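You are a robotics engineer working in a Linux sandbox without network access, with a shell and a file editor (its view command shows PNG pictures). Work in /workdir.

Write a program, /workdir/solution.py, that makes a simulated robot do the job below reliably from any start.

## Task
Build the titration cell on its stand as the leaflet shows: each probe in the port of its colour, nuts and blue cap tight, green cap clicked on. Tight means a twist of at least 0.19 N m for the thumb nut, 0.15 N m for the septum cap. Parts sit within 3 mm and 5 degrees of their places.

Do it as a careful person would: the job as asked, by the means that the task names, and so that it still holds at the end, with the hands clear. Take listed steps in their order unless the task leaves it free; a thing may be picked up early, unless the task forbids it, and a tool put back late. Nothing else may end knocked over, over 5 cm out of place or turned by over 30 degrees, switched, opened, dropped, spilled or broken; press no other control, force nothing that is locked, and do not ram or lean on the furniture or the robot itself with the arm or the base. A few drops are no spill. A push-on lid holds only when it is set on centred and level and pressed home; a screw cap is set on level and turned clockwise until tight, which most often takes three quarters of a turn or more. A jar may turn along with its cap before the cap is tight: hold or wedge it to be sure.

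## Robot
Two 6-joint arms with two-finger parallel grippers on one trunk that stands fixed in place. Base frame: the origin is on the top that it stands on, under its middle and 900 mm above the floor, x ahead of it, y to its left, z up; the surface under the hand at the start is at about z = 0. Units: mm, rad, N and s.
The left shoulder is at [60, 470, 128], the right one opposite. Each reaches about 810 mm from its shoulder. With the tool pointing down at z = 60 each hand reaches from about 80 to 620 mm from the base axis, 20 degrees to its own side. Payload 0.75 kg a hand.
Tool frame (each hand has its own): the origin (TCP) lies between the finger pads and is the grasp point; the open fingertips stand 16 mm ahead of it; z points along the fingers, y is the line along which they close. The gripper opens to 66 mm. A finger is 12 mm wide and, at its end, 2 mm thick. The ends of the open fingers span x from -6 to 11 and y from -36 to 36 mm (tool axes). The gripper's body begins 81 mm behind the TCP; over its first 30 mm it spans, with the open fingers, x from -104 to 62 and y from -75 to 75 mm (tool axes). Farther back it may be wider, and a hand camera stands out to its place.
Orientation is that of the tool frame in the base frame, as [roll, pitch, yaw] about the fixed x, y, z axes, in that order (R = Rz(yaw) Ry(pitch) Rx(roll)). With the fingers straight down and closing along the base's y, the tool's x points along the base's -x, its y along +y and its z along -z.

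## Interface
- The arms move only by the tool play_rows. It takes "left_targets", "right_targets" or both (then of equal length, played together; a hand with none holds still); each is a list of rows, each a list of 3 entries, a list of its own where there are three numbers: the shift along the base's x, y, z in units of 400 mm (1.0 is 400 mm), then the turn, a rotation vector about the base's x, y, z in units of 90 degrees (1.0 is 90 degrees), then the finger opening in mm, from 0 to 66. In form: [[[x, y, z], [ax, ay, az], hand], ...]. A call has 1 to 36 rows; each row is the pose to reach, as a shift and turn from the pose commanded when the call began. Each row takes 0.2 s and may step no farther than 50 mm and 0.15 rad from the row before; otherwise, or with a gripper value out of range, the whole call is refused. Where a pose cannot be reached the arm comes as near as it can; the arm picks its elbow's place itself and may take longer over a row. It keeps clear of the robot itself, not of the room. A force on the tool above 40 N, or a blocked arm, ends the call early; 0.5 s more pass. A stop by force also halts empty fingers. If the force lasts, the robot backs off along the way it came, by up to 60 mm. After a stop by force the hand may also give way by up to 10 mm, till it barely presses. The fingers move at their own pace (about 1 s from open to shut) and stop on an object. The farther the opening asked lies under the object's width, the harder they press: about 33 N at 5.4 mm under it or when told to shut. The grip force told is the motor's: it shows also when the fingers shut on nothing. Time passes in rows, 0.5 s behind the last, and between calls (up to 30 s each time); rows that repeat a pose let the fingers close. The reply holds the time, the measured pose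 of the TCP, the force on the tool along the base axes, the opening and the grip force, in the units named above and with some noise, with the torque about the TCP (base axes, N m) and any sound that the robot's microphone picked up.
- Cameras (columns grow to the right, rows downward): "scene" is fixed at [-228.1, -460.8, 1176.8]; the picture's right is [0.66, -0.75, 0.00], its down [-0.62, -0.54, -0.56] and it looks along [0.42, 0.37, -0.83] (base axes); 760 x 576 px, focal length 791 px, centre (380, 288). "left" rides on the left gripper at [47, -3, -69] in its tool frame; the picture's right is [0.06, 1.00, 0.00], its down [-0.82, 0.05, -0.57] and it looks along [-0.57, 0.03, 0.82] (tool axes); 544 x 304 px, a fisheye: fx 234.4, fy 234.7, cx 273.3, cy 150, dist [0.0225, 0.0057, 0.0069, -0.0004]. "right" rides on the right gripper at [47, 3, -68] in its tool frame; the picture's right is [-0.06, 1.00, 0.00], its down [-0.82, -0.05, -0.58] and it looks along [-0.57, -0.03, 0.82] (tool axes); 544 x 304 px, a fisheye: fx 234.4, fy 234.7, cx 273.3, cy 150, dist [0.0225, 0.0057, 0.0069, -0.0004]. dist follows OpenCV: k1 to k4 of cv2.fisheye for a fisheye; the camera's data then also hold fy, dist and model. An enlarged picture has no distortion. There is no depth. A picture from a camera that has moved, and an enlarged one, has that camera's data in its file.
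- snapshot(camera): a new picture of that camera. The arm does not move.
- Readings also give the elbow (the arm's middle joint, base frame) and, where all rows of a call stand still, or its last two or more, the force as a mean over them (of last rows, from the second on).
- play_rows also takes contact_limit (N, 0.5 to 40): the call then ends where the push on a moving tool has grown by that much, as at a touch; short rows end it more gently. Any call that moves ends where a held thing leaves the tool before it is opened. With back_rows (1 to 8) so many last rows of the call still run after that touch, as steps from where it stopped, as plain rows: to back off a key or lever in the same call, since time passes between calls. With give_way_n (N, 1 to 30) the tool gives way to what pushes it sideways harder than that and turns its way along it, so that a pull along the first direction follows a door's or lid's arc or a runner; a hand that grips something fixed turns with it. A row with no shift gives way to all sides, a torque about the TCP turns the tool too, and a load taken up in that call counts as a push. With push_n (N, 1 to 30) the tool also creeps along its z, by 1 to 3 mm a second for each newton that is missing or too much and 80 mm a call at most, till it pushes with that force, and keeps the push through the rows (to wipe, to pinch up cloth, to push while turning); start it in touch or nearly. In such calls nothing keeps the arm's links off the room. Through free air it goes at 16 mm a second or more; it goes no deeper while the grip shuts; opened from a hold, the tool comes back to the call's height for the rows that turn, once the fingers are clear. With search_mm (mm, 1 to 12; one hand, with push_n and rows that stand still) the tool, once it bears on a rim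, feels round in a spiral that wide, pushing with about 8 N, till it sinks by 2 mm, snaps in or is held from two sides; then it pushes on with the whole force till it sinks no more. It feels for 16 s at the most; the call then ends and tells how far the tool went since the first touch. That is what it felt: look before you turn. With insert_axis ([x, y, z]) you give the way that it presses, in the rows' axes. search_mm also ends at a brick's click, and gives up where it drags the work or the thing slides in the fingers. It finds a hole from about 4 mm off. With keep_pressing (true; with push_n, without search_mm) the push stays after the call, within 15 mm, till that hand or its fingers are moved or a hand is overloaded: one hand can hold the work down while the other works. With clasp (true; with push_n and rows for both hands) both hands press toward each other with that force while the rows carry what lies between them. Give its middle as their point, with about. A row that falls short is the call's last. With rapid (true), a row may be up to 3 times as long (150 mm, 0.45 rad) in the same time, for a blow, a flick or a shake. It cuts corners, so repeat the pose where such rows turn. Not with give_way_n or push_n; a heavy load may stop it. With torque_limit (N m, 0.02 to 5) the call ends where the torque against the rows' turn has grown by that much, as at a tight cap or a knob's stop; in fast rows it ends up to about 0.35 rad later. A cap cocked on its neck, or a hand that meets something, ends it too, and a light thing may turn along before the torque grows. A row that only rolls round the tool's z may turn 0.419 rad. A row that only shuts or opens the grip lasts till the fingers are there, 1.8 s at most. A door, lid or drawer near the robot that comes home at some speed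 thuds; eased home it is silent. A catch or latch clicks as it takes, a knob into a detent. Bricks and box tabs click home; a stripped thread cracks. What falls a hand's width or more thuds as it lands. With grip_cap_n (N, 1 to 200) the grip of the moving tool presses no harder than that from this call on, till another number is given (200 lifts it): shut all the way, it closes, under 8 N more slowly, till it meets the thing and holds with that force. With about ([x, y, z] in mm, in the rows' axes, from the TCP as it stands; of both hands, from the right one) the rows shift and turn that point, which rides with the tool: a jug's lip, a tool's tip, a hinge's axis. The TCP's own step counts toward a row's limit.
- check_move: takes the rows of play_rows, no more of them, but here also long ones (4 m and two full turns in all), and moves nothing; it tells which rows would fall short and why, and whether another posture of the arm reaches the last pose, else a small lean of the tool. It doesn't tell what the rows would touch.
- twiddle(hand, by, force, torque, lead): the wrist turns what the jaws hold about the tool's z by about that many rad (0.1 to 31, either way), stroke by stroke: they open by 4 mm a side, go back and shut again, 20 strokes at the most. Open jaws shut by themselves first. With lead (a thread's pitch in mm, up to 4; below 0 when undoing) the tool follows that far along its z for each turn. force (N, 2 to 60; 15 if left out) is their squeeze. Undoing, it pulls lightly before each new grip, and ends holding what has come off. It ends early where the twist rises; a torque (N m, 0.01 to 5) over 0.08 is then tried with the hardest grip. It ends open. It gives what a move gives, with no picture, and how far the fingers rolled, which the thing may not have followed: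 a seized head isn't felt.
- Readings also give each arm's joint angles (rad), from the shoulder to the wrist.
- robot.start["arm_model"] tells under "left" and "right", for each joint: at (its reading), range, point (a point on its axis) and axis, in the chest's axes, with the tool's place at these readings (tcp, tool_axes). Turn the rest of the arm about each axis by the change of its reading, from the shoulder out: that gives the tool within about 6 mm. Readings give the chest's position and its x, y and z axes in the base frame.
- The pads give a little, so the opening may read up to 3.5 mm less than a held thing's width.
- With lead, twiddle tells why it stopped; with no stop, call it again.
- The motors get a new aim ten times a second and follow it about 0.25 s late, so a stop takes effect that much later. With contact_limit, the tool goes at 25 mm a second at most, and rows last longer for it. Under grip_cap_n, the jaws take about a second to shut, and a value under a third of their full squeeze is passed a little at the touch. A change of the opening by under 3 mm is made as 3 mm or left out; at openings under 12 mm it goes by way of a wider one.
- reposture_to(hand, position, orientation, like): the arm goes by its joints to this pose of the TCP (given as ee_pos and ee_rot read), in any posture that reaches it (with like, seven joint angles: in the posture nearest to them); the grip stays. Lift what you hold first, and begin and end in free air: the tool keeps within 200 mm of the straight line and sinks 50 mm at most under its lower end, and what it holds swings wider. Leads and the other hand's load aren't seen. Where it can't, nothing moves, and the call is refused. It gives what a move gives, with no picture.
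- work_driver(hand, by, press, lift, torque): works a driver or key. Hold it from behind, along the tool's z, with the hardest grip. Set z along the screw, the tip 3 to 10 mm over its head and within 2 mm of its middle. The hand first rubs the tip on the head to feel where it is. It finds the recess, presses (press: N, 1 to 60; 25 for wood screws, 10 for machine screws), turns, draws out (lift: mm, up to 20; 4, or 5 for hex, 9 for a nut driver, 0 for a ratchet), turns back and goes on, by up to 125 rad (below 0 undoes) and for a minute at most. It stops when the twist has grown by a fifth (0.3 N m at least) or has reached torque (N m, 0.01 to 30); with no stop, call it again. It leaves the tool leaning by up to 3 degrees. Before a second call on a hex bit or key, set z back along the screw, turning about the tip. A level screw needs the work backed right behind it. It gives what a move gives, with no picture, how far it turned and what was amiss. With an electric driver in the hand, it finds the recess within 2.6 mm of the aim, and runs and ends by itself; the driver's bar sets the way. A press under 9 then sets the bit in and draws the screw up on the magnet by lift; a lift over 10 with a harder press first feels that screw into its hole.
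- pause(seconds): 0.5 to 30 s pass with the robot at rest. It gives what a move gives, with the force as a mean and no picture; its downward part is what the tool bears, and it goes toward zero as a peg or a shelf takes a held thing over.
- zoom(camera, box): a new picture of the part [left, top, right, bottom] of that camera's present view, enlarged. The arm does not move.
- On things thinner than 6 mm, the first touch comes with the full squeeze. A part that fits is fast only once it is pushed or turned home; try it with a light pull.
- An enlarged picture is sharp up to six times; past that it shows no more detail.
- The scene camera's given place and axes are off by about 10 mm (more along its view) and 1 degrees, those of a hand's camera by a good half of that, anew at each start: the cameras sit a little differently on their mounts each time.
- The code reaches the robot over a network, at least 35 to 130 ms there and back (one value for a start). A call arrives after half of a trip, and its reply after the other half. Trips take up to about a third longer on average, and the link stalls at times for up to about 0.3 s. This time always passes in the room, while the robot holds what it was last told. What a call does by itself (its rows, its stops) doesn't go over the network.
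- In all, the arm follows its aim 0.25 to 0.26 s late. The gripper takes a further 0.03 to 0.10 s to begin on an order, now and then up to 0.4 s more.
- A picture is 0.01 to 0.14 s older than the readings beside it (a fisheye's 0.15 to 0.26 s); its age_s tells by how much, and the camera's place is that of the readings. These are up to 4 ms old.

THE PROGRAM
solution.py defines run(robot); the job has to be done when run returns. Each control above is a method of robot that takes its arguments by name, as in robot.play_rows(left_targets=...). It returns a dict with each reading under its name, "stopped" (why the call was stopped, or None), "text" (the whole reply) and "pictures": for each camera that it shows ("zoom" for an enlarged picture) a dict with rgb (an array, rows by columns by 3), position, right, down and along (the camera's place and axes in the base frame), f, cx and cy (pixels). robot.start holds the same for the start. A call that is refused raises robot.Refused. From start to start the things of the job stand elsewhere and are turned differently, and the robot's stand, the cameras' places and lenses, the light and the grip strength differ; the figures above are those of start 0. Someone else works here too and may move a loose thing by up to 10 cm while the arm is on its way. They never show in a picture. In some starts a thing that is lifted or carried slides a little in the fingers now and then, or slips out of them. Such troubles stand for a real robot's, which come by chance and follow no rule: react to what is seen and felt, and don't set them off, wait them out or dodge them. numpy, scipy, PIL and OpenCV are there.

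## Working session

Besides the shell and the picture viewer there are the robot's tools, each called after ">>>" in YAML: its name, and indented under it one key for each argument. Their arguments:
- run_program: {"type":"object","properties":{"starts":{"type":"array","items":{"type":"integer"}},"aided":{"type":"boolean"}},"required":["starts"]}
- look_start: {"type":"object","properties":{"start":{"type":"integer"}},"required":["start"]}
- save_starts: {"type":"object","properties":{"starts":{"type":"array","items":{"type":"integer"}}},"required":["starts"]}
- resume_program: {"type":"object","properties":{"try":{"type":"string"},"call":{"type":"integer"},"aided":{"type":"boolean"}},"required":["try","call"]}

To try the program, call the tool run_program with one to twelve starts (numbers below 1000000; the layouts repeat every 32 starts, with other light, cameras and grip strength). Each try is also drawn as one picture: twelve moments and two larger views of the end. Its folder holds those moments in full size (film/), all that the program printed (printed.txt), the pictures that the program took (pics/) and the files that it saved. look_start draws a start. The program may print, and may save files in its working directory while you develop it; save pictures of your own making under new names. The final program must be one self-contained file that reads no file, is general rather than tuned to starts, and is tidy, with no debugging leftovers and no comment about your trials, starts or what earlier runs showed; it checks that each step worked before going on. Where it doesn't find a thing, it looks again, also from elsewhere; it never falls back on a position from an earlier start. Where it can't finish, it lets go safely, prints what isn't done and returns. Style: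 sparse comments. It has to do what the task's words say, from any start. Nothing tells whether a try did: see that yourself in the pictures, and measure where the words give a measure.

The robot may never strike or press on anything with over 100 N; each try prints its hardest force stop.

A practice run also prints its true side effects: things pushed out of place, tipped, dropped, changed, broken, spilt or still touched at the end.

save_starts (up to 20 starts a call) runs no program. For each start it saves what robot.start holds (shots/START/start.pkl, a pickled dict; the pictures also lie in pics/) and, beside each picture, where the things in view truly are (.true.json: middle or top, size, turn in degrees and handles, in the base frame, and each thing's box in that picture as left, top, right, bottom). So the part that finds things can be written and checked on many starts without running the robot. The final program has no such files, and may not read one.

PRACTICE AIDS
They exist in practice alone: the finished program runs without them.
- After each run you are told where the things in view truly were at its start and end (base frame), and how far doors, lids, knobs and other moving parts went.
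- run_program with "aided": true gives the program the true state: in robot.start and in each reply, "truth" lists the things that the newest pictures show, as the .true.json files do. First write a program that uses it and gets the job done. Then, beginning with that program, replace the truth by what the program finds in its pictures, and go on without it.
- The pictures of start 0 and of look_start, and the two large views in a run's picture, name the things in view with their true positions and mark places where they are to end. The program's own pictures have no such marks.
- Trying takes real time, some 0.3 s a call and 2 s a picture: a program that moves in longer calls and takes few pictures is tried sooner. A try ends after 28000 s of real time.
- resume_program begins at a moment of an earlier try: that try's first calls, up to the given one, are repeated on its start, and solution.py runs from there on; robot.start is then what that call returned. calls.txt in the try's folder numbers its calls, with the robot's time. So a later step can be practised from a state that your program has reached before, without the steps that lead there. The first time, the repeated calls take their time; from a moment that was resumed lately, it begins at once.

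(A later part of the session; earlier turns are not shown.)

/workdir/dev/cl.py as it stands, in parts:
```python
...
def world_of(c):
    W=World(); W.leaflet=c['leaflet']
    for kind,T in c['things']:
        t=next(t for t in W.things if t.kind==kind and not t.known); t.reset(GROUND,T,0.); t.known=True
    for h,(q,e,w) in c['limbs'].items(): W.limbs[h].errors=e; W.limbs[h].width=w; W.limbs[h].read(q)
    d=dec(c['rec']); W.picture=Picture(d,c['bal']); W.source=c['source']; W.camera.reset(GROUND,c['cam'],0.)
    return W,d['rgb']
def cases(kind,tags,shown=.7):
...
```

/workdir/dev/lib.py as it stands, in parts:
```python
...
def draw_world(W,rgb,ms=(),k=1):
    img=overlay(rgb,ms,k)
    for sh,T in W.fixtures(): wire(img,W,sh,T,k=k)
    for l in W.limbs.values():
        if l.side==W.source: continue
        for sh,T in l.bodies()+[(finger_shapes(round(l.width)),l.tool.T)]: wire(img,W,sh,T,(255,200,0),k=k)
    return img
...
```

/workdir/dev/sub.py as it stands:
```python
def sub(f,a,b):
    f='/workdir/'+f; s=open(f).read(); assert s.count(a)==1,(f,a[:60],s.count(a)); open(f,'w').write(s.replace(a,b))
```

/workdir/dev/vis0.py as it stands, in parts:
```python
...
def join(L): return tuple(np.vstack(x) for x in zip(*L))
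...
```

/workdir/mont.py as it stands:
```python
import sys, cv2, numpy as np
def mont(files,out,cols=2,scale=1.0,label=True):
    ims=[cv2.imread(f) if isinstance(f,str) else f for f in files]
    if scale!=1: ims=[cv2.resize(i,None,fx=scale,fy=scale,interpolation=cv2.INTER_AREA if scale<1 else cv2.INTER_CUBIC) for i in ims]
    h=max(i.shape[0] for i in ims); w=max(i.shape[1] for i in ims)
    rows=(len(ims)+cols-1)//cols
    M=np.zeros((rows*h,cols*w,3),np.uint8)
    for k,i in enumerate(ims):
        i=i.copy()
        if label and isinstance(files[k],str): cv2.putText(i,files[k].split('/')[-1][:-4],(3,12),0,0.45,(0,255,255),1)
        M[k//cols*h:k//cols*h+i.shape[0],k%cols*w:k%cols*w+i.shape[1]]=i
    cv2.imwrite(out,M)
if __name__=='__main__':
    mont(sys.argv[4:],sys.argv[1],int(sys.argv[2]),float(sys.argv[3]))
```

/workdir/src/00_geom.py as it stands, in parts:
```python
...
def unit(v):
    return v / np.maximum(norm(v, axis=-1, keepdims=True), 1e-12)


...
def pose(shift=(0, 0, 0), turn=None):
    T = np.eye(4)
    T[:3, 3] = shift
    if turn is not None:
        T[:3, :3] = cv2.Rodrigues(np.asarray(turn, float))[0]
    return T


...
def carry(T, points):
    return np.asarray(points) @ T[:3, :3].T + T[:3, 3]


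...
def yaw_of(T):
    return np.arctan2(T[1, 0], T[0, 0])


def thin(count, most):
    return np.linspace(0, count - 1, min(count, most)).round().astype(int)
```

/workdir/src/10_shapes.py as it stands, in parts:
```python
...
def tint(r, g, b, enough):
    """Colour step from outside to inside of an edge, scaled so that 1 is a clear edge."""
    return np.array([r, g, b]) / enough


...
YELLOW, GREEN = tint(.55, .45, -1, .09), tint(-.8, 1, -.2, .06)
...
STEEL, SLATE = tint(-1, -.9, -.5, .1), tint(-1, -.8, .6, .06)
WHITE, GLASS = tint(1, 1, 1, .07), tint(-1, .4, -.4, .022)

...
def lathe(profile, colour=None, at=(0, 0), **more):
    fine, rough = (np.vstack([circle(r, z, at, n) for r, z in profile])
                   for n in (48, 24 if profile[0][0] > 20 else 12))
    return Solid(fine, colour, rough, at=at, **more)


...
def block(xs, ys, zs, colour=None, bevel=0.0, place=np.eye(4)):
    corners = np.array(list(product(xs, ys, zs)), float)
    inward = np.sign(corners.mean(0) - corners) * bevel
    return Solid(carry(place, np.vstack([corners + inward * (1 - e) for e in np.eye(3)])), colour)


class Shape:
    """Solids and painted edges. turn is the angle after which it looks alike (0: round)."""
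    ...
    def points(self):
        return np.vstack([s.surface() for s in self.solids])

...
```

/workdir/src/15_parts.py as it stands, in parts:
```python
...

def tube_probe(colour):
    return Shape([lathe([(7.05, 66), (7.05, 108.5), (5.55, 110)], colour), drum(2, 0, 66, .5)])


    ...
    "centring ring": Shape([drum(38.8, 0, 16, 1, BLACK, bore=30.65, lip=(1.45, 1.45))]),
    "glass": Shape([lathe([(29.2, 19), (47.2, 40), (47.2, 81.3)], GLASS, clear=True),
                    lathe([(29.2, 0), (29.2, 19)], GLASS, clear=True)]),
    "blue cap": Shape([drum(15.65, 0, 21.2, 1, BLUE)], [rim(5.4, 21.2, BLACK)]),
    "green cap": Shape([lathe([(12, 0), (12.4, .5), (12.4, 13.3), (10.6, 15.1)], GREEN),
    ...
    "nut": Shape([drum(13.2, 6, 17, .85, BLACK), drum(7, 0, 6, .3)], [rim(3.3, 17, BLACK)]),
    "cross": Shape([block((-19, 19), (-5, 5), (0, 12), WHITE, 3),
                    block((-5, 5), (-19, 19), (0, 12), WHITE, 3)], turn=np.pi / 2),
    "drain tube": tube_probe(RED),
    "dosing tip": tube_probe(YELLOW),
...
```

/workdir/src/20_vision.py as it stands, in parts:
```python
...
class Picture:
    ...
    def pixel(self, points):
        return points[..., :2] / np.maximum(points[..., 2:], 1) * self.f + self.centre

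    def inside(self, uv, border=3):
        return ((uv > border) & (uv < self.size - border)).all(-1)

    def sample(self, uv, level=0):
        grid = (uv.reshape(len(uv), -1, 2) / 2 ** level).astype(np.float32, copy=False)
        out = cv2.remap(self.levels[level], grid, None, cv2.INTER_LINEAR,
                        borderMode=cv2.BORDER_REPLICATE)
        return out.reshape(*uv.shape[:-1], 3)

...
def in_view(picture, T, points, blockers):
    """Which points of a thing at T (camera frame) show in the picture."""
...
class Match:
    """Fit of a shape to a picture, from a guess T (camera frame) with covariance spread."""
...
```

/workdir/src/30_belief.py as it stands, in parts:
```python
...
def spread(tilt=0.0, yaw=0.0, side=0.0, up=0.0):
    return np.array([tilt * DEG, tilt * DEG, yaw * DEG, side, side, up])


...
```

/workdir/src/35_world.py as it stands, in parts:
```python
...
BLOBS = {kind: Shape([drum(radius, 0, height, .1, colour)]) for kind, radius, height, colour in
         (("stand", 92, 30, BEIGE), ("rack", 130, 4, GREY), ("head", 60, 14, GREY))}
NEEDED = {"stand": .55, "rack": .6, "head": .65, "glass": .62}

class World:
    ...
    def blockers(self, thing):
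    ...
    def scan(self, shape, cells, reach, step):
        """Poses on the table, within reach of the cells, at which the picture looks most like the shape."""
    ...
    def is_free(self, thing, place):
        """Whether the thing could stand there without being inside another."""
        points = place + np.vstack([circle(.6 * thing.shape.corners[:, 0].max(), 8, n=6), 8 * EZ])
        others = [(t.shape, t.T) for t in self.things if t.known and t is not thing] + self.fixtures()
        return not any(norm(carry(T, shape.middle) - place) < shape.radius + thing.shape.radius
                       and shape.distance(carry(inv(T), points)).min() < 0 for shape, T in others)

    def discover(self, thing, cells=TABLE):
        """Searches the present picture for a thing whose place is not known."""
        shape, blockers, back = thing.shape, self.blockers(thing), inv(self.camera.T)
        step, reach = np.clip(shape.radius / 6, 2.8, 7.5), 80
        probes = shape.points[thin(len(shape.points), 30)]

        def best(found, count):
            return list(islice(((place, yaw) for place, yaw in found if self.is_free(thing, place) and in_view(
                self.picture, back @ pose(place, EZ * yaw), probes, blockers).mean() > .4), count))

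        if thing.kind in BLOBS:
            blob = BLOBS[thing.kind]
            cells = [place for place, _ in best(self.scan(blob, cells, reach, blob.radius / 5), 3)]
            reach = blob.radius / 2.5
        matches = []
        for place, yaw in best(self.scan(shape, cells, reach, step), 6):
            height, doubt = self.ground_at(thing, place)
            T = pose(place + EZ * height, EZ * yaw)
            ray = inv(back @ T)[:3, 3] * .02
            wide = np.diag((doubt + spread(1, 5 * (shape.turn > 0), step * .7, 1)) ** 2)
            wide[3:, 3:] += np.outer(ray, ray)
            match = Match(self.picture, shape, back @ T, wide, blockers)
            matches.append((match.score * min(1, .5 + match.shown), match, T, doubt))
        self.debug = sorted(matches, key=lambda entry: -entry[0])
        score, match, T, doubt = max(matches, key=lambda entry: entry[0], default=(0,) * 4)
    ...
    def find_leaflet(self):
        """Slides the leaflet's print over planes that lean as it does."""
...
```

View /workdir/tmp/a.png

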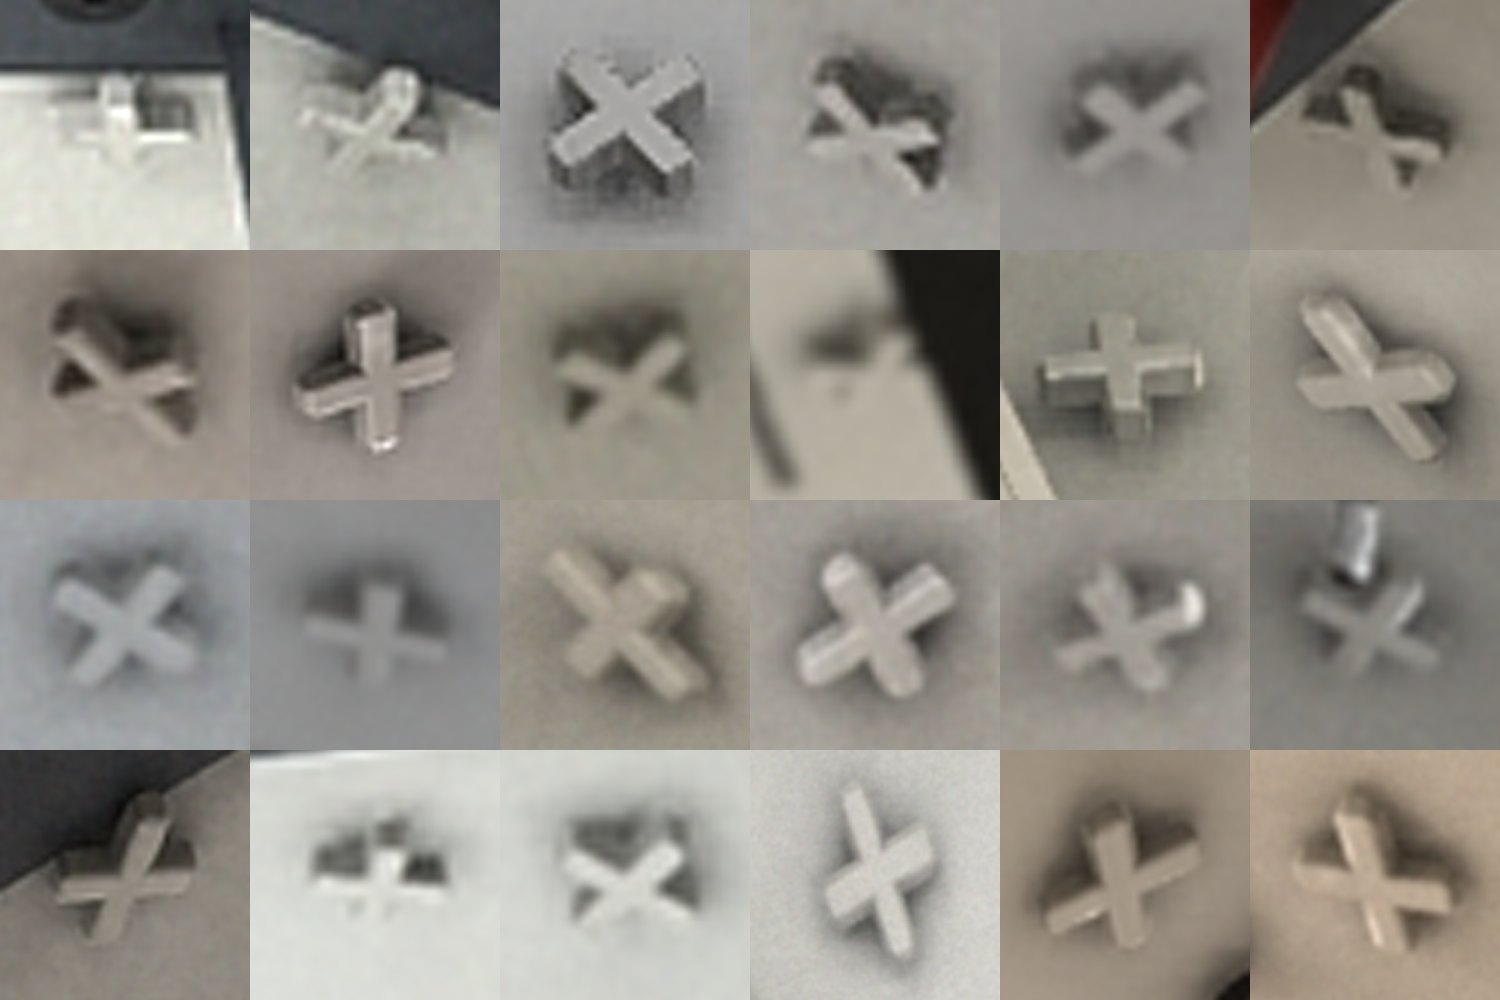

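```bash
cd /workdir/dev; cat > t6.py <<'EOF'
from cl import *
import lib
def evaluate(kind,variants,tags=('full','tile','left','right')):
    res={k:dict(sc=[],err=[],hit=[],fp=[]) for k in variants}; rng=np.random.default_rng(0)
    for c,W,rgb,m0 in cases(kind,tags):
        th=W[kind]; T0=th.T.copy(); bl=W.blockers(th); d=rng.normal(size=6)*spread(.2,2*(th.shape.turn>0),2,.3)
        for k,sh in variants.items():
            th.shape=sh; R=res[k]
            m=Match(W.picture,sh,inv(W.camera.T)@T0@exp(d),np.diag(spread(.2,2*(sh.turn>0),2,.3)**2),bl); R['sc'].append(m.score)
            e=log(inv(T0)@W.camera.T@m.T); R['err'].append([norm(e[3:5]),abs(e[2])/DEG])
            th.known=False; NEEDED[kind]=9; cells=TABLE[norm(TABLE-T0[:3,3],axis=1)<330]; W.discover(th,cells); th.known=True
            good=[s for s,mm,T,_ in W.debug if norm((W.camera.T@mm.T)[:2,3]-T0[:2,3])<6]; bad=[s for s,mm,T,_ in W.debug if norm((W.camera.T@mm.T)[:2,3]-T0[:2,3])>25]
            R['hit'].append(max(good,default=0)); R['fp'].append(max(bad,default=0))
    for k,R in res.items():
        print(k,'score',np.percentile(R['sc'],[5,25,50]),'err',np.percentile(R['err'],[50,90],axis=0).T.ravel(),'hit',np.percentile(R['hit'],[10,25,50]),'fp',np.percentile(R['fp'],[50,90,100]),flush=True)
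def glass(t): return Shape([lathe([(29.2, 19), (47.2, 40), (47.2, 81.3)], t, clear=True), lathe([(29.2, 0), (29.2, 19)], t, clear=True)])
def cross(z0,z1,w,l,t):
    return Shape([block((-l,l),(-w,w),(z0,z1),t,min(.9,(z1-z0)/2.1)),block((-w,w),(-l,l),(z0,z1),t,min(.9,(z1-z0)/2.1))],turn=np.pi/2)
if __name__=='__main__':
  if sys.argv[1]=='glass':
    evaluate('glass',{'old':glass(GLASS),'green':glass(tint(-.8,1,-.2,.015)),'gr':glass(tint(-1,.9,.1,.015)),'mix':glass(tint(-1,.85,0,.02)),'mix2':glass(tint(-1,.7,0,.028))})
  else:
    evaluate('cross',{'old':SHAPES['cross'],'flat':cross(9.5,11.5,4.3,18.3,WHITE),'flat2':cross(8,11.5,4.6,18.6,WHITE),'flat3':cross(8,11.5,4.6,18.6,WHITE*.6),'flat4':cross(6,11.5,4.6,18.6,WHITE)})
EOF
python t6.py glass > ../tmp/g.txt & python t6.py cross > ../tmp/c.txt; wait; cat ../tmp/g.txt ../tmp/c.txt
```

```text
old score [0.37 0.46 0.58] err [0.74 3.42 0.   0.  ] hit [0.   0.4  0.58] fp [0.39 0.51 0.87]
green score [0.37 0.42 0.48] err [1.01 2.02 0.   0.  ] hit [0.   0.   0.45] fp [0.15 0.24 0.34]
gr score [0.4  0.45 0.51] err [1.13 2.52 0.   0.  ] hit [0.   0.   0.49] fp [0.23 0.32 0.53]
mix score [0.34 0.5  0.57] err [0.68 2.36 0.   0.  ] hit [0.   0.   0.55] fp [0.26 0.35 0.44]
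mix2 score [0.32 0.48 0.56] err [0.67 2.91 0.   0.  ] hit [0.   0.   0.54] fp [0.26 0.35 0.6 ]
old score [0.24 0.39 0.5 ] err [1.96 7.3  0.65 2.93] hit [0. 0. 0.] fp [0.48 0.65 0.88]
flat score [0.44 0.66 0.79] err [0.98 3.67 0.56 2.32] hit [0.   0.   0.76] fp [0.44 0.63 0.91]
flat2 score [0.41 0.62 0.72] err [1.25 3.04 0.52 2.23] hit [0. 0. 0.] fp [0.44 0.61 0.89]
flat3 score [0.38 0.61 0.7 ] err [1.26 2.91 0.5  2.34] hit [0. 0. 0.] fp [0.37 0.57 0.89]
flat4 score [0.44 0.53 0.67] err [1.93 3.41 0.64 2.31] hit [0. 0. 0.] fp [0.44 0.62 0.9 ]
```

```bash
cd /workdir/dev; cat > t7.py <<'EOF'
from t6 import *
kind=sys.argv[1]; sh=glass(tint(-1,.85,0,.02)) if kind=='glass' else cross(9.5,11.5,4.3,18.3,WHITE)
out=[]
for c,W,rgb,m0 in cases(kind,('full','tile','left','right')):
    th=W[kind]; T0=th.T.copy(); th.shape=sh; th.known=False; NEEDED[kind]=9; cells=TABLE[norm(TABLE-T0[:3,3],axis=1)<330]
    step=np.clip(sh.radius / 6, 2.8, 7.5)
    found=W.scan(sh,cells,80,step); rank=[i for i,(p,y) in enumerate(found) if norm(p[:2]-T0[:2,3])<12]
    W.discover(th,cells)
    good=[s for s,mm,T,_ in W.debug if norm((W.camera.T@mm.T)[:2,3]-T0[:2,3])<6]; bad=[s for s,mm,T,_ in W.debug if norm((W.camera.T@mm.T)[:2,3]-T0[:2,3])>25]
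    P=(inv(W.camera.T)@T0)[:3,3]
    out.append('%d%s px%.1f r%s %d/%d %s'%(c['s'],c['tag'][0],P[2]/W.picture.f,rank[:1],100*max(good,default=0),100*max(bad,default=0),'' if W.is_free(th,T0[:3,3]*[1,1,0]) else 'NOTFREE'))
print(' | '.join(out))
EOF
python t7.py glass; python t7.py cross
```

```text
0l px1.2 r[23] 37/33  | 0l px1.2 r[9] 50/37  | 0r px2.0 r[1] 71/26  | 1f px2.2 r[1] 80/20  | 1l px1.3 r[10] 0/26  | 1l px1.2 r[] 0/30  | 1r px2.0 r[] 0/24  | 2f px1.8 r[6] 67/23  | 2l px1.4 r[] 51/19  | 2l px1.2 r[25] 0/17  | 2r px1.8 r[5] 53/19  | 3f px1.6 r[5] 53/37  | 3r px2.3 r[1] 77/17  | 3r px1.8 r[1] 60/12  | 3r px1.6 r[] 66/15  | 4f px1.9 r[1] 65/32  | 4l px2.0 r[3] 55/29  | 4l px2.2 r[0] 59/33  | 4r px1.5 r[2] 63/15  | 7f px1.9 r[] 0/31  | 7l px1.7 r[12] 32/30  | 7l px1.5 r[] 0/16  | 7r px1.7 r[2] 60/29  | 8l px1.2 r[4] 98/20  | 8l px1.6 r[] 0/24  | 8r px2.1 r[] 77/21  | 10f px1.6 r[8] 0/30  | 10l px1.7 r[12] 50/34  | 10l px1.4 r[12] 0/32  | 10r px1.5 r[6] 57/23  | 12l px1.1 r[] 83/34  | 12r px1.4 r[4] 54/22  | 15f px1.8 r[0] 77/26  | 15l px2.2 r[0] 57/36  | 15l px1.6 r[] 53/32  | 15l px1.8 r[0] 58/30  | 15r px1.0 r[2] 61/26  | 15r px0.8 r[1] 99/24  | 16f px1.6 r[5] 0/44  | 16l px1.1 r[8] 88/25  | 16r px1.7 r[] 0/36  | 17f px1.9 r[0] 0/20  | 17t px0.9 r[0] 59/24  | 17l px2.6 r[0] 0/26  | 17r px2.3 r[1] 0/8  | 17r px1.6 r[1] 55/15  | 17r px1.7 r[1] 51/31 
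0f px1.6 r[0] 0/49  | 0l px2.3 r[15] 0/66  | 0l px1.6 r[0] 0/51  | 0l px1.9 r[0] 80/40  | 0r px1.2 r[0] 86/43  | 0r px0.9 r[0] 68/42  | 1f px2.7 r[4] 80/16  | 1t px1.3 r[1] 0/3  | 1l px2.4 r[] 0/44  | 1l px2.1 r[10] 86/39  | 1l px2.2 r[20] 78/63  | 1r px2.0 r[0] 86/31  | 1r px1.1 r[0] 80/16  | 2l px2.0 r[43] 76/46  | 2r px1.0 r[2] 74/0  | 3f px1.8 r[0] 0/91  | 3l px2.3 r[34] 0/60  | 3l px1.9 r[10] 0/53  | 3l px2.0 r[18] 0/41  | 3r px1.5 r[0] 92/45  | 3r px1.2 r[0] 88/34  | 4f px1.9 r[0] 0/51  | 4l px2.0 r[0] 80/46  | 4l px2.4 r[] 0/51  | 4r px2.7 r[3] 63/38  | 4r px2.2 r[8] 53/36  | 4r px1.8 r[62] 0/53  | 7f px2.6 r[0] 0/68  | 7t px1.3 r[0] 0/38  | 7r px2.1 r[0] 96/36  | 7r px1.2 r[2] 46/35  | 8f px1.9 r[0] 0/49  | 8l px1.5 r[0] 88/45  | 8l px1.7 r[0] 93/63  | 8r px1.4 r[0] 83/32  | 8r px1.7 r[1] 85/37  | 10f px1.7 r[0] 0/65  | 10l px2.3 r[1] 75/48  | 10l px1.4 r[0] 85/50  | 10l px1.3 r[0] 78/37  | 10r px1.3 r[12] 96/52  | 12f px2.0 r[0] 72/50  | 12l px1.5 r[0] 80/43  | 12l px1.1 r[27] 54/47  | 12l px2.0 r[0] 84/46  | 12r px1.8 r[20] 90/41  | 12r px2.0 r[0] 89/36  | 15f px1.3 r[0] 0/71  | 15l px1.3 r[0] 85/34  | 15l px1.4 r[0] 96/57  | 15l px1.4 r[0] 90/52  | 15l px2.3 r[0] 0/53  | 16f px2.2 r[13] 0/62  | 16l px2.5 r[5] 57/32  | 16l px1.7 r[0] 0/30  | 16l px2.1 r[0] 80/19  | 16r px1.2 r[0] 91/22  | 16r px1.0 r[0] 75/27  | 17f px1.9 r[0] 0/59  | 17l px1.9 r[0] 91/34  | 17l px1.3 r[0] 93/32  | 17l px1.4 r[0] 0/43  | 17r px1.2 r[0] 85/32  | 17r px1.2 r[0] 90/34 
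```

```bash
cd /workdir/dev; cat > t8.py <<'EOF'
from t6 import *
import lib
def mk(limit):
    def support(self, uv, normals, colours, gap):
        level = int(np.clip(np.log2(gap), 0, 4))
        across = (normals[:, None] * gap).astype(np.float32)
        inner, outer = self.sample(uv - across, level), self.sample(uv + across, level)
        step = ((inner - outer) @ colours[:, :, None].astype(np.float32))[..., 0] / (2 * (inner[..., 1] + outer[..., 1]) + 40)
        return np.clip(step, -1, 1) * (abs(step) < limit)
    return support
V={'a':(tint(-1,.95,0,.008),99,10),'b':(tint(-1,.95,0,.008),6,10),'c':(tint(-1,1,0,.01),5,12),'d':(tint(-.8,1,-.2,.008),6,10),'e':(tint(-1,.9,0,.014),5,10),'f':(tint(-1,.95,0,.012),6,15)}
R={k:[] for k in V}
for c,W,rgb,m0 in cases('glass',('full','tile','left','right')):
    th=W['glass']; T0=th.T.copy(); cells=TABLE; th.known=False; bl=W.blockers(th); back=inv(W.camera.T); probes=th.shape.points[thin(len(th.shape.points),30)]
    for k,(t,lim,step) in V.items():
        Picture.support=mk(lim); found=W.scan(glass(t),cells,80,step)
        found=list(islice(((p,y) for p,y in found if W.is_free(th,p) and in_view(W.picture,back@pose(p),probes,bl).mean()>.4),9))
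        R[k].append(([i for i,(p,y) in enumerate(found) if norm(p[:2]-T0[:2,3])<25]+[9])[0])
for k in V: print(k,''.join(map(str,R[k])))
EOF
python t8.py
```

```text
a 00000000020000009001010090000000000000012000000
b 00000000020000009001010090000000000001011000000
c 00000000000000009000000010000000000001010000000
d 00000000000000009000000010000000000000000000000
e 40001010301100000004110090030020000003017000001
f 00001900210100000002100090010020000001000000000
```

```bash
cd /workdir/dev && python - <<'EOF'
from sub import sub
sub('src/10_shapes.py','tint(-1, .4, -.4, .022)','tint(-1, .85, 0, .02)')
sub('src/15_parts.py','''    "glass": Shape([lathe([(29.2, 19), (47.2, 40), (47.2, 81.3)], GLASS, clear=True),
                    lathe([(29.2, 0), (29.2, 19)], GLASS, clear=True)]),
''','''    "glass": glass_shape(GLASS),
''')
sub('src/15_parts.py','''    "cross": Shape([block((-19, 19), (-5, 5), (0, 12), WHITE, 3),
                    block((-5, 5), (-19, 19), (0, 12), WHITE, 3)], turn=np.pi / 2),
''','''    "cross": cross_shape(),
''')
sub('src/15_parts.py','''def tube_probe(colour):''','''def glass_shape(colour):
    return Shape([lathe([(29.2, 19), (47.2, 40), (47.2, 81.3)], colour, bore=43.5, clear=True),
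                  lathe([(29.2, 0), (29.2, 19)], colour, clear=True)])


def cross_shape():
    turns = np.eye(4), rot(EZ * np.pi / 2)
    return Shape([block((-18.3, 18.3), (-4.3, 4.3), (9.5, 11.5), WHITE, .9, T) for T in turns]
                 + [block((-19, 19), (-5, 5), (0, 9), None, 1, T) for T in turns], turn=np.pi / 2)


def tube_probe(colour):''')
sub('src/15_parts.py','colour, bore=43.5, clear=True)','colour, clear=True)')
sub('src/35_world.py','''NEEDED = {"stand": .55, "rack": .6, "head": .65, "glass": .62}''','''BLOBS["glass"] = glass_shape(GREEN * 7)
NEEDED = {"stand": .55, "rack": .7, "head": .65, "glass": .48}''')
sub('src/35_world.py','''        if thing.kind in BLOBS:
            blob = BLOBS[thing.kind]
            cells = [place for place, _ in best(self.scan(blob, cells, reach, blob.radius / 5), 3)]
            reach = blob.radius / 2.5
        matches = []
        for place, yaw in best(self.scan(shape, cells, reach, step), 6):
''','''        blob = BLOBS.get(thing.kind)
        found = self.scan(blob or shape, cells, reach, blob.radius / 5 if blob else step)
        if blob and shape.turn:
            found = self.scan(shape, [place for place, _ in best(found, 3)], blob.radius / 2.5, step)
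        matches = []
        for place, yaw in best(found, 6):
''')
EOF
python t2.py 0 1 2 3 4 7 > ../tmp/g.txt & python t2.py 8 10 12 15 16 17 > ../tmp/c.txt; wait; cat ../tmp/g.txt ../tmp/c.txt; python t2.py 16
```

```text
0 t 6.3 1.8  f:glas:68 l2:sept:95 MISS [] BAD [] mean [-1.02 -3.  ] sd [1.42 1.48 0.34]
1 t 6.5 1.6  t:gree:92 l0:seal:95 MISS [] BAD [] mean [0.47 1.43] sd [0.66 1.69 0.57]
2 t 7.4 3.2  f:glas:68 l2:cros:61! l3:cros:76 MISS [] BAD [] mean [ 1.51 -3.36] sd [0.63 0.81 0.29]
3 t 5.6 1.5  f:glas:53 t:sept:100 MISS [] BAD [] mean [-2.78 -5.3 ] sd [1.36 1.15 0.15]
4 t 6.1 1.5  f:glas:66 MISS [] BAD ['head', 'seal ring'] mean [-1.43  5.74] sd [3.98 1.63 0.3 ]
7 t 6.6 2.1  f:stan:70 f:cros:70! t:cros:93 l2:seal:100 l5:glas:54 MISS [] BAD [] mean [-3.5  -2.64] sd [2.66 1.92 0.2 ]
8 t 5.8 1.6  f:glas:57 l0:seal:84 MISS [] BAD [] mean [ 3.44 -0.82] sd [0.48 0.83 0.19]
10 t 6.3 1.9  f:stan:72 t:gree:100 l0:head:87 l2:glas:51 MISS [] BAD [] mean [-2.85 -0.93] sd [2.35 1.56 0.3 ]
12 t 6.3 1.7  f:stan:74 f:glas:64 f:cros:72 l0:seal:84 MISS [] BAD [] mean [-2.51  1.03] sd [0.74 0.98 0.19]
15 t 4.9 1.4  MISS [] BAD [] mean [3.11 0.43] sd [0.74 1.23 0.35]
16 t 7.5 6.2  f:glas:49 t:cros:71! l2:stan:90 l2:gree:60! l3:cros:71! l4:cros:79 r3:gree:63! r4:gree:90 MISS [] BAD ['glass', 'green cap', 'nut', 'drain tube', 'dosing tip', 'electrode', 'drying tube'] mean [ 5.15 48.52] sd [ 90.32 199.29   1.86]
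17 t 6.3 1.7  f:glas:69 t:sept:100 MISS [] BAD [] mean [-0.01  1.08] sd [1.77 1.09 0.23]
left 0 f1.00 head99/5 seal90/9 cent98/5
left 1 f0.86 head43/0! cent95/13
left 2 f0.96 rack62/4 seal91/0 cent100/9 glas8/2! blue100/2 sept100/8 nut100/0 nut100/3 nut16/7! drai9/0! dosi1/0! elec34/9! dryi0/0!
left 3 f0.99 stan97/0! rack23/0! cent97/0 sept100/0 nut85/1 nut100/1 dosi0/0! elec40/13! dryi1/0!
left 4 f0.76 stan93/2 rack48/5! glas6/0! blue96/1 nut98/0 nut100/0 nut19/7! drai0/0! dosi1/0! elec0/0! dryi1/0!
left 5 f0.99 stan88/3 rack65/3 head100/0! seal97/0 cent100/0 glas12/3! blue100/2 sept100/0 nut99/0 nut100/0 nut23/2! drai1/0!
right 0 f1.00 rack100/1! cros18/4!
right 1 f0.94 
right 2 f1.00 rack71/0 cros90/23
right 3 f1.00 stan20/1! rack28/14! head6/0! cent9/0! sept1/0! nut18/10! dosi2/0! elec43/8! dryi2/0!
right 4 f0.67 stan25/2! rack48/6! head6/6! seal14/0! cent10/0! glas19/8! blue82/8 sept0/0! nut18/1! nut21/4! drai1/0! dosi14/1! elec28/9! dryi1/0!
right 5 f1.00 stan11/1! rack59/5 glas14/2! blue4/0! nut11/0! cros56/15 drai3/0! dosi7/0! dryi4/0!
16 t 8.3 6.1  f:glas:49 t:cros:71! l2:stan:90 l2:gree:60! l3:cros:71! l4:cros:79 r3:gree:63! r4:gree:90 MISS [] BAD ['glass', 'green cap', 'nut', 'drain tube', 'dosing tip', 'electrode', 'drying tube'] mean [ 5.15 48.52] sd [ 90.32 199.29   1.86]
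left [-0.35 -0.   -0.25  0.53  1.03  5.39] [ 0.41 -0.35  0.55  1.9 ] [ 0.14  0.35 -0.36 -2.34  2.12 -2.14]
right [ 0.97 -2.49 -2.03 -0.18  3.47  0.18] [ 0.19 -2.15 -2.86 10.69] [ 0.14 -0.72 -0.29 -3.82 -0.65  1.49]
```

View /workdir/tmp/a.png

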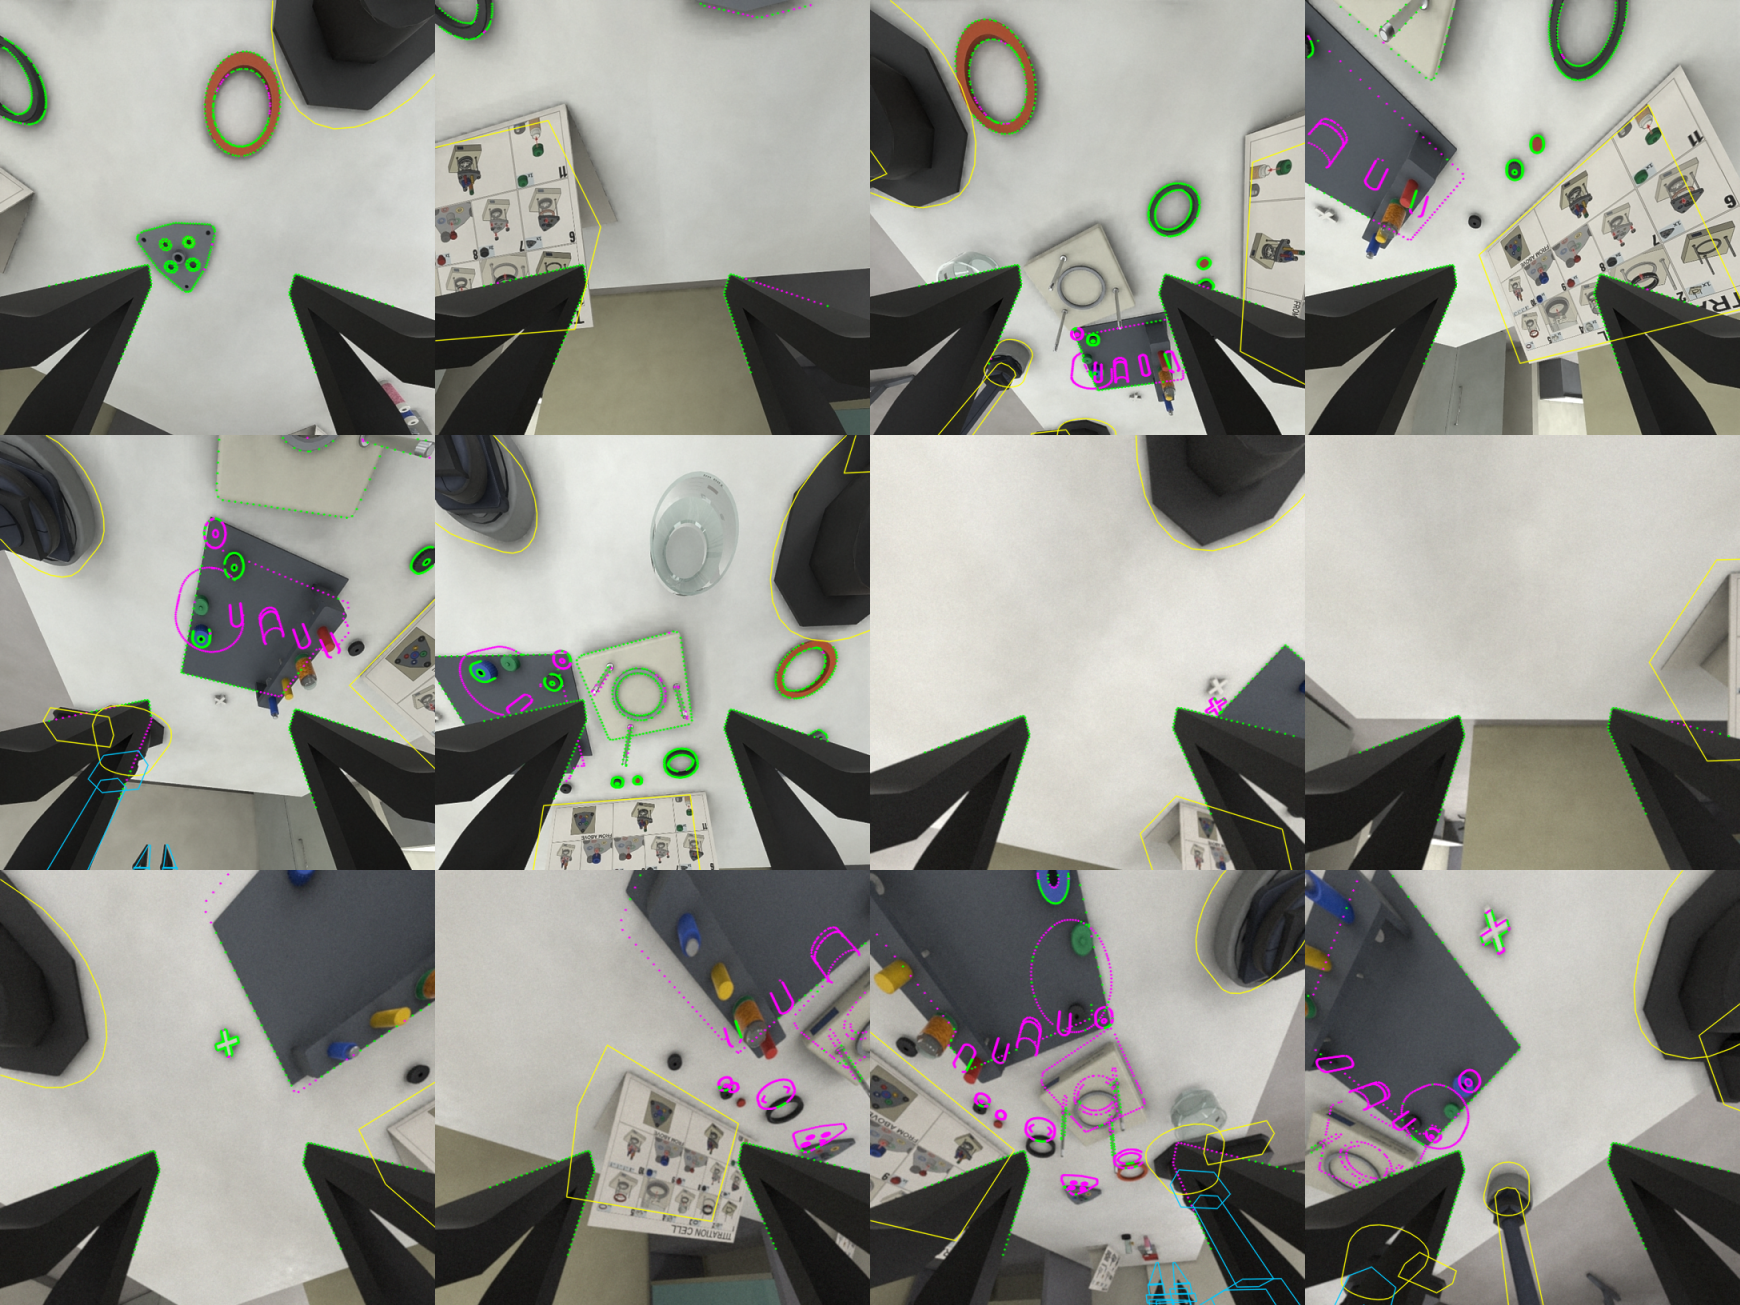

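```bash
cd /workdir/dev; cat > t9.py <<'EOF'
from cl import *
ims=[]
for s in (0,16,3,10):
    cs=[c for c in C if c['s']==s]
    W,rgb=world_of([c for c in cs if c['tag']=='full'][0]); W.leaflet=None; W.find_leaflet(); L=W.leaflet
    print(s,L[:2,3],yaw_of(L)/DEG,W.leaflet_score)
    def rect(W,rgb):
        a,u=np.meshgrid(np.arange(-260,260,1.4),np.arange(350,-50,-1.4))
        P=np.stack([a,u*.5,u*.866],-1); uv=W.picture.pixel(carry(inv(W.camera.T)@L,P)).astype(np.float32)
        im=cv2.remap(rgb[...,::-1].copy(),uv,None,cv2.INTER_LINEAR)
        cv2.rectangle(im,(int(55/1.4),int(54/1.4)),(int(465/1.4),int(350/1.4)),(0,0,255),1); return im
    ims.append(rect(W,rgb)); best=[]
    for c in cs:
        if c['source']!='scene':
            W,rgb=world_of(c); P=carry(inv(W.camera.T)@L,LEAFLET.corners); best.append((W.picture.inside(W.picture.pixel(P)).sum()+.1*np.random.rand(),rect(W,rgb)))
    ims+=[b[1] for b in sorted(best,key=lambda b:-b[0])[:3]]
mont(ims,'../tmp/a.png',4)
EOF
python t9.py
```

```text
0 [580.  130.5] -90.0 0.804748
16 [575.93  92.77] -87.0 0.55534816
3 [270.9  -48.39] 93.0 0.7892437
10 [604.23 -56.17] -81.0 0.8311996
```

View /workdir/tmp/a.png

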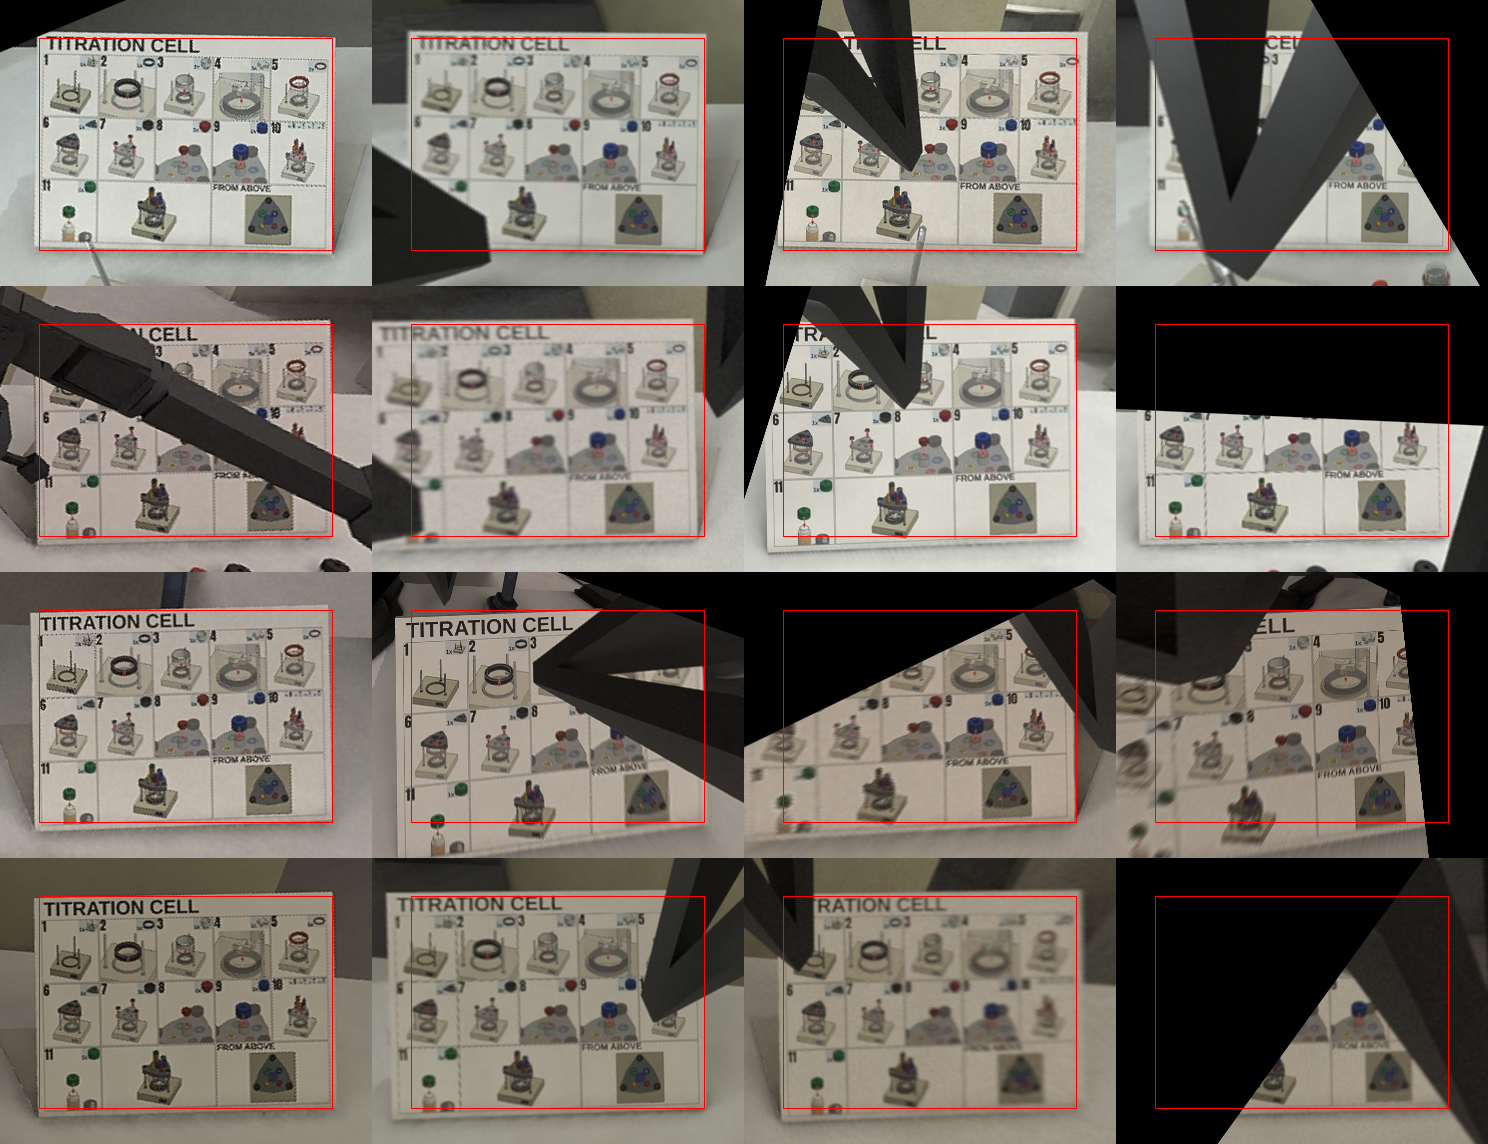

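```bash
cd /workdir/dev; cat > t10.py <<'EOF'
from cl import *
from scipy.optimize import least_squares
S=[]
for s in (0,3,10,1,7,15,8):
    cs=[c for c in C if c['s']==s]
    W,rgb=world_of([c for c in cs if c['tag']=='full'][0]); W.leaflet=None; W.find_leaflet(); L=W.leaflet; V=[]
    for c in cs:
        if c['tag'] in('full','left','right'):
            W,rgb=world_of(c); W.leaflet=None; bl=W.blockers(W['glass'])
            a,u=np.meshgrid((np.arange(24)-11.5)*17.,(16.5-np.arange(17))*17.4); P=np.stack([a,u*.5-10,u*.866],-1).reshape(-1,3)
            seen=in_view(W.picture,inv(W.camera.T)@L,P,[(sh,T,g+3) for sh,T,g in bl]).reshape(17,24)
            seen=cv2.erode(seen.astype(np.uint8),np.ones((3,3)))>0
            if seen.mean()>.35 and inv(inv(W.camera.T)@L)[:3,3]@(0,-.866,.5)>100: V.append((W.picture,inv(W.camera.T),seen))
    S.append((L,V)); print(s,len(V),end='; ')
T0=LEAFLET_PRINT**.5
def res(x,lv):
    sx,sy,off,lean=x[:4]; out=[]
    a,u=np.meshgrid((np.arange(24)-11.5)*sx,(16.5-np.arange(17))*sy+off); P=np.stack([a,u*np.sin(lean*DEG),u*np.cos(lean*DEG)],-1)
    for k,(L,V) in enumerate(S):
        dx,dy,dw=x[4+3*k:7+3*k]
        for p,back,seen in V:
            T=back@L@pose([dx,dy,0],EZ*dw*DEG); uv=p.pixel(carry(T,P))
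            d=-p.sample(uv,int(np.clip(np.log2(lv*p.f/norm(carry(T,P[8,12]))),0,4))).sum(-1)[seen]; d=np.maximum(d-np.percentile(d,30),0)**.5
            t=T0[seen]; out.append((unit(d-d.mean())-unit(t-t.mean())))
    return np.concatenate(out)
x=np.r_[17.3,17.4,0,30,np.tile([0,-8,0],len(S))].astype(float)
for lv in (24,24,24,14,14,14,14,14,14,14):
    r=res(x,lv); st=np.r_[.1,.1,1.5,.5,np.tile([2,2,.7],len(S))]
    J=np.array([(res(x+e*st,lv)-res(x-e*st,lv))/2 for e in np.eye(len(x))]).T
    x=x-np.linalg.solve(J.T@J+1e-3*np.eye(len(x)),J.T@r)*st
print(x[:4],x[4:].reshape(-1,3),(r@r)/sum(len(V) for _,V in S))
EOF
python t10.py
```

```text
0 3; 3 5; 10 3; 1 3; 7 3; 15 3; 8 4; [17.33 17.46  8.32 30.18] [[ -2.66  -5.2   -1.49]
 [ -3.83 -11.31   2.29]
 [ -2.03 -15.82   2.5 ]
 [  1.04  -8.93   1.85]
 [ -3.77 -11.38   0.96]
 [  4.12 -19.15  -2.94]
 [  1.61 -10.49  -1.55]] 0.29565987
```

View /workdir/runs/008_start16/pics/001_scene.png

```text
The path /workdir/runs/008_start16/pics/001_scene.png does not exist. Please provide a valid path.
```

```bash
cd /workdir/dev; cat /workdir/runs/008_start16/calls.txt | head -12 | cut -c1-250; cat /workdir/runs/008_start16/printed.txt | head; ls /workdir/runs/008_start16/pics | head -6
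```

```text
1 1.0 s play_rows
2 3.0 s play_rows
3 5.9 s play_rows
4 6.9 s play_rows
5 9.0 s play_rows
6 11.8 s play_rows
7 11.9 s snapshot
8 12.1 s zoom
9 12.4 s zoom
10 12.5 s zoom
11 12.7 s zoom
12 12.8 s zoom
000_left.json
000_left.png
000_right.json
000_right.png
000_scene.json
000_scene.png
```

```bash
cd /workdir/dev; python - <<'EOF'
from cl import *
ims=[]
for s in (16,7):
    c=[c for c in C if c['s']==s and c['tag']=='full'][0]; W,rgb=world_of(c); ims.append(draw_world(W,rgb))
mont(ims,'../tmp/a.png',2)
EOF
```

```text
(no output)
```

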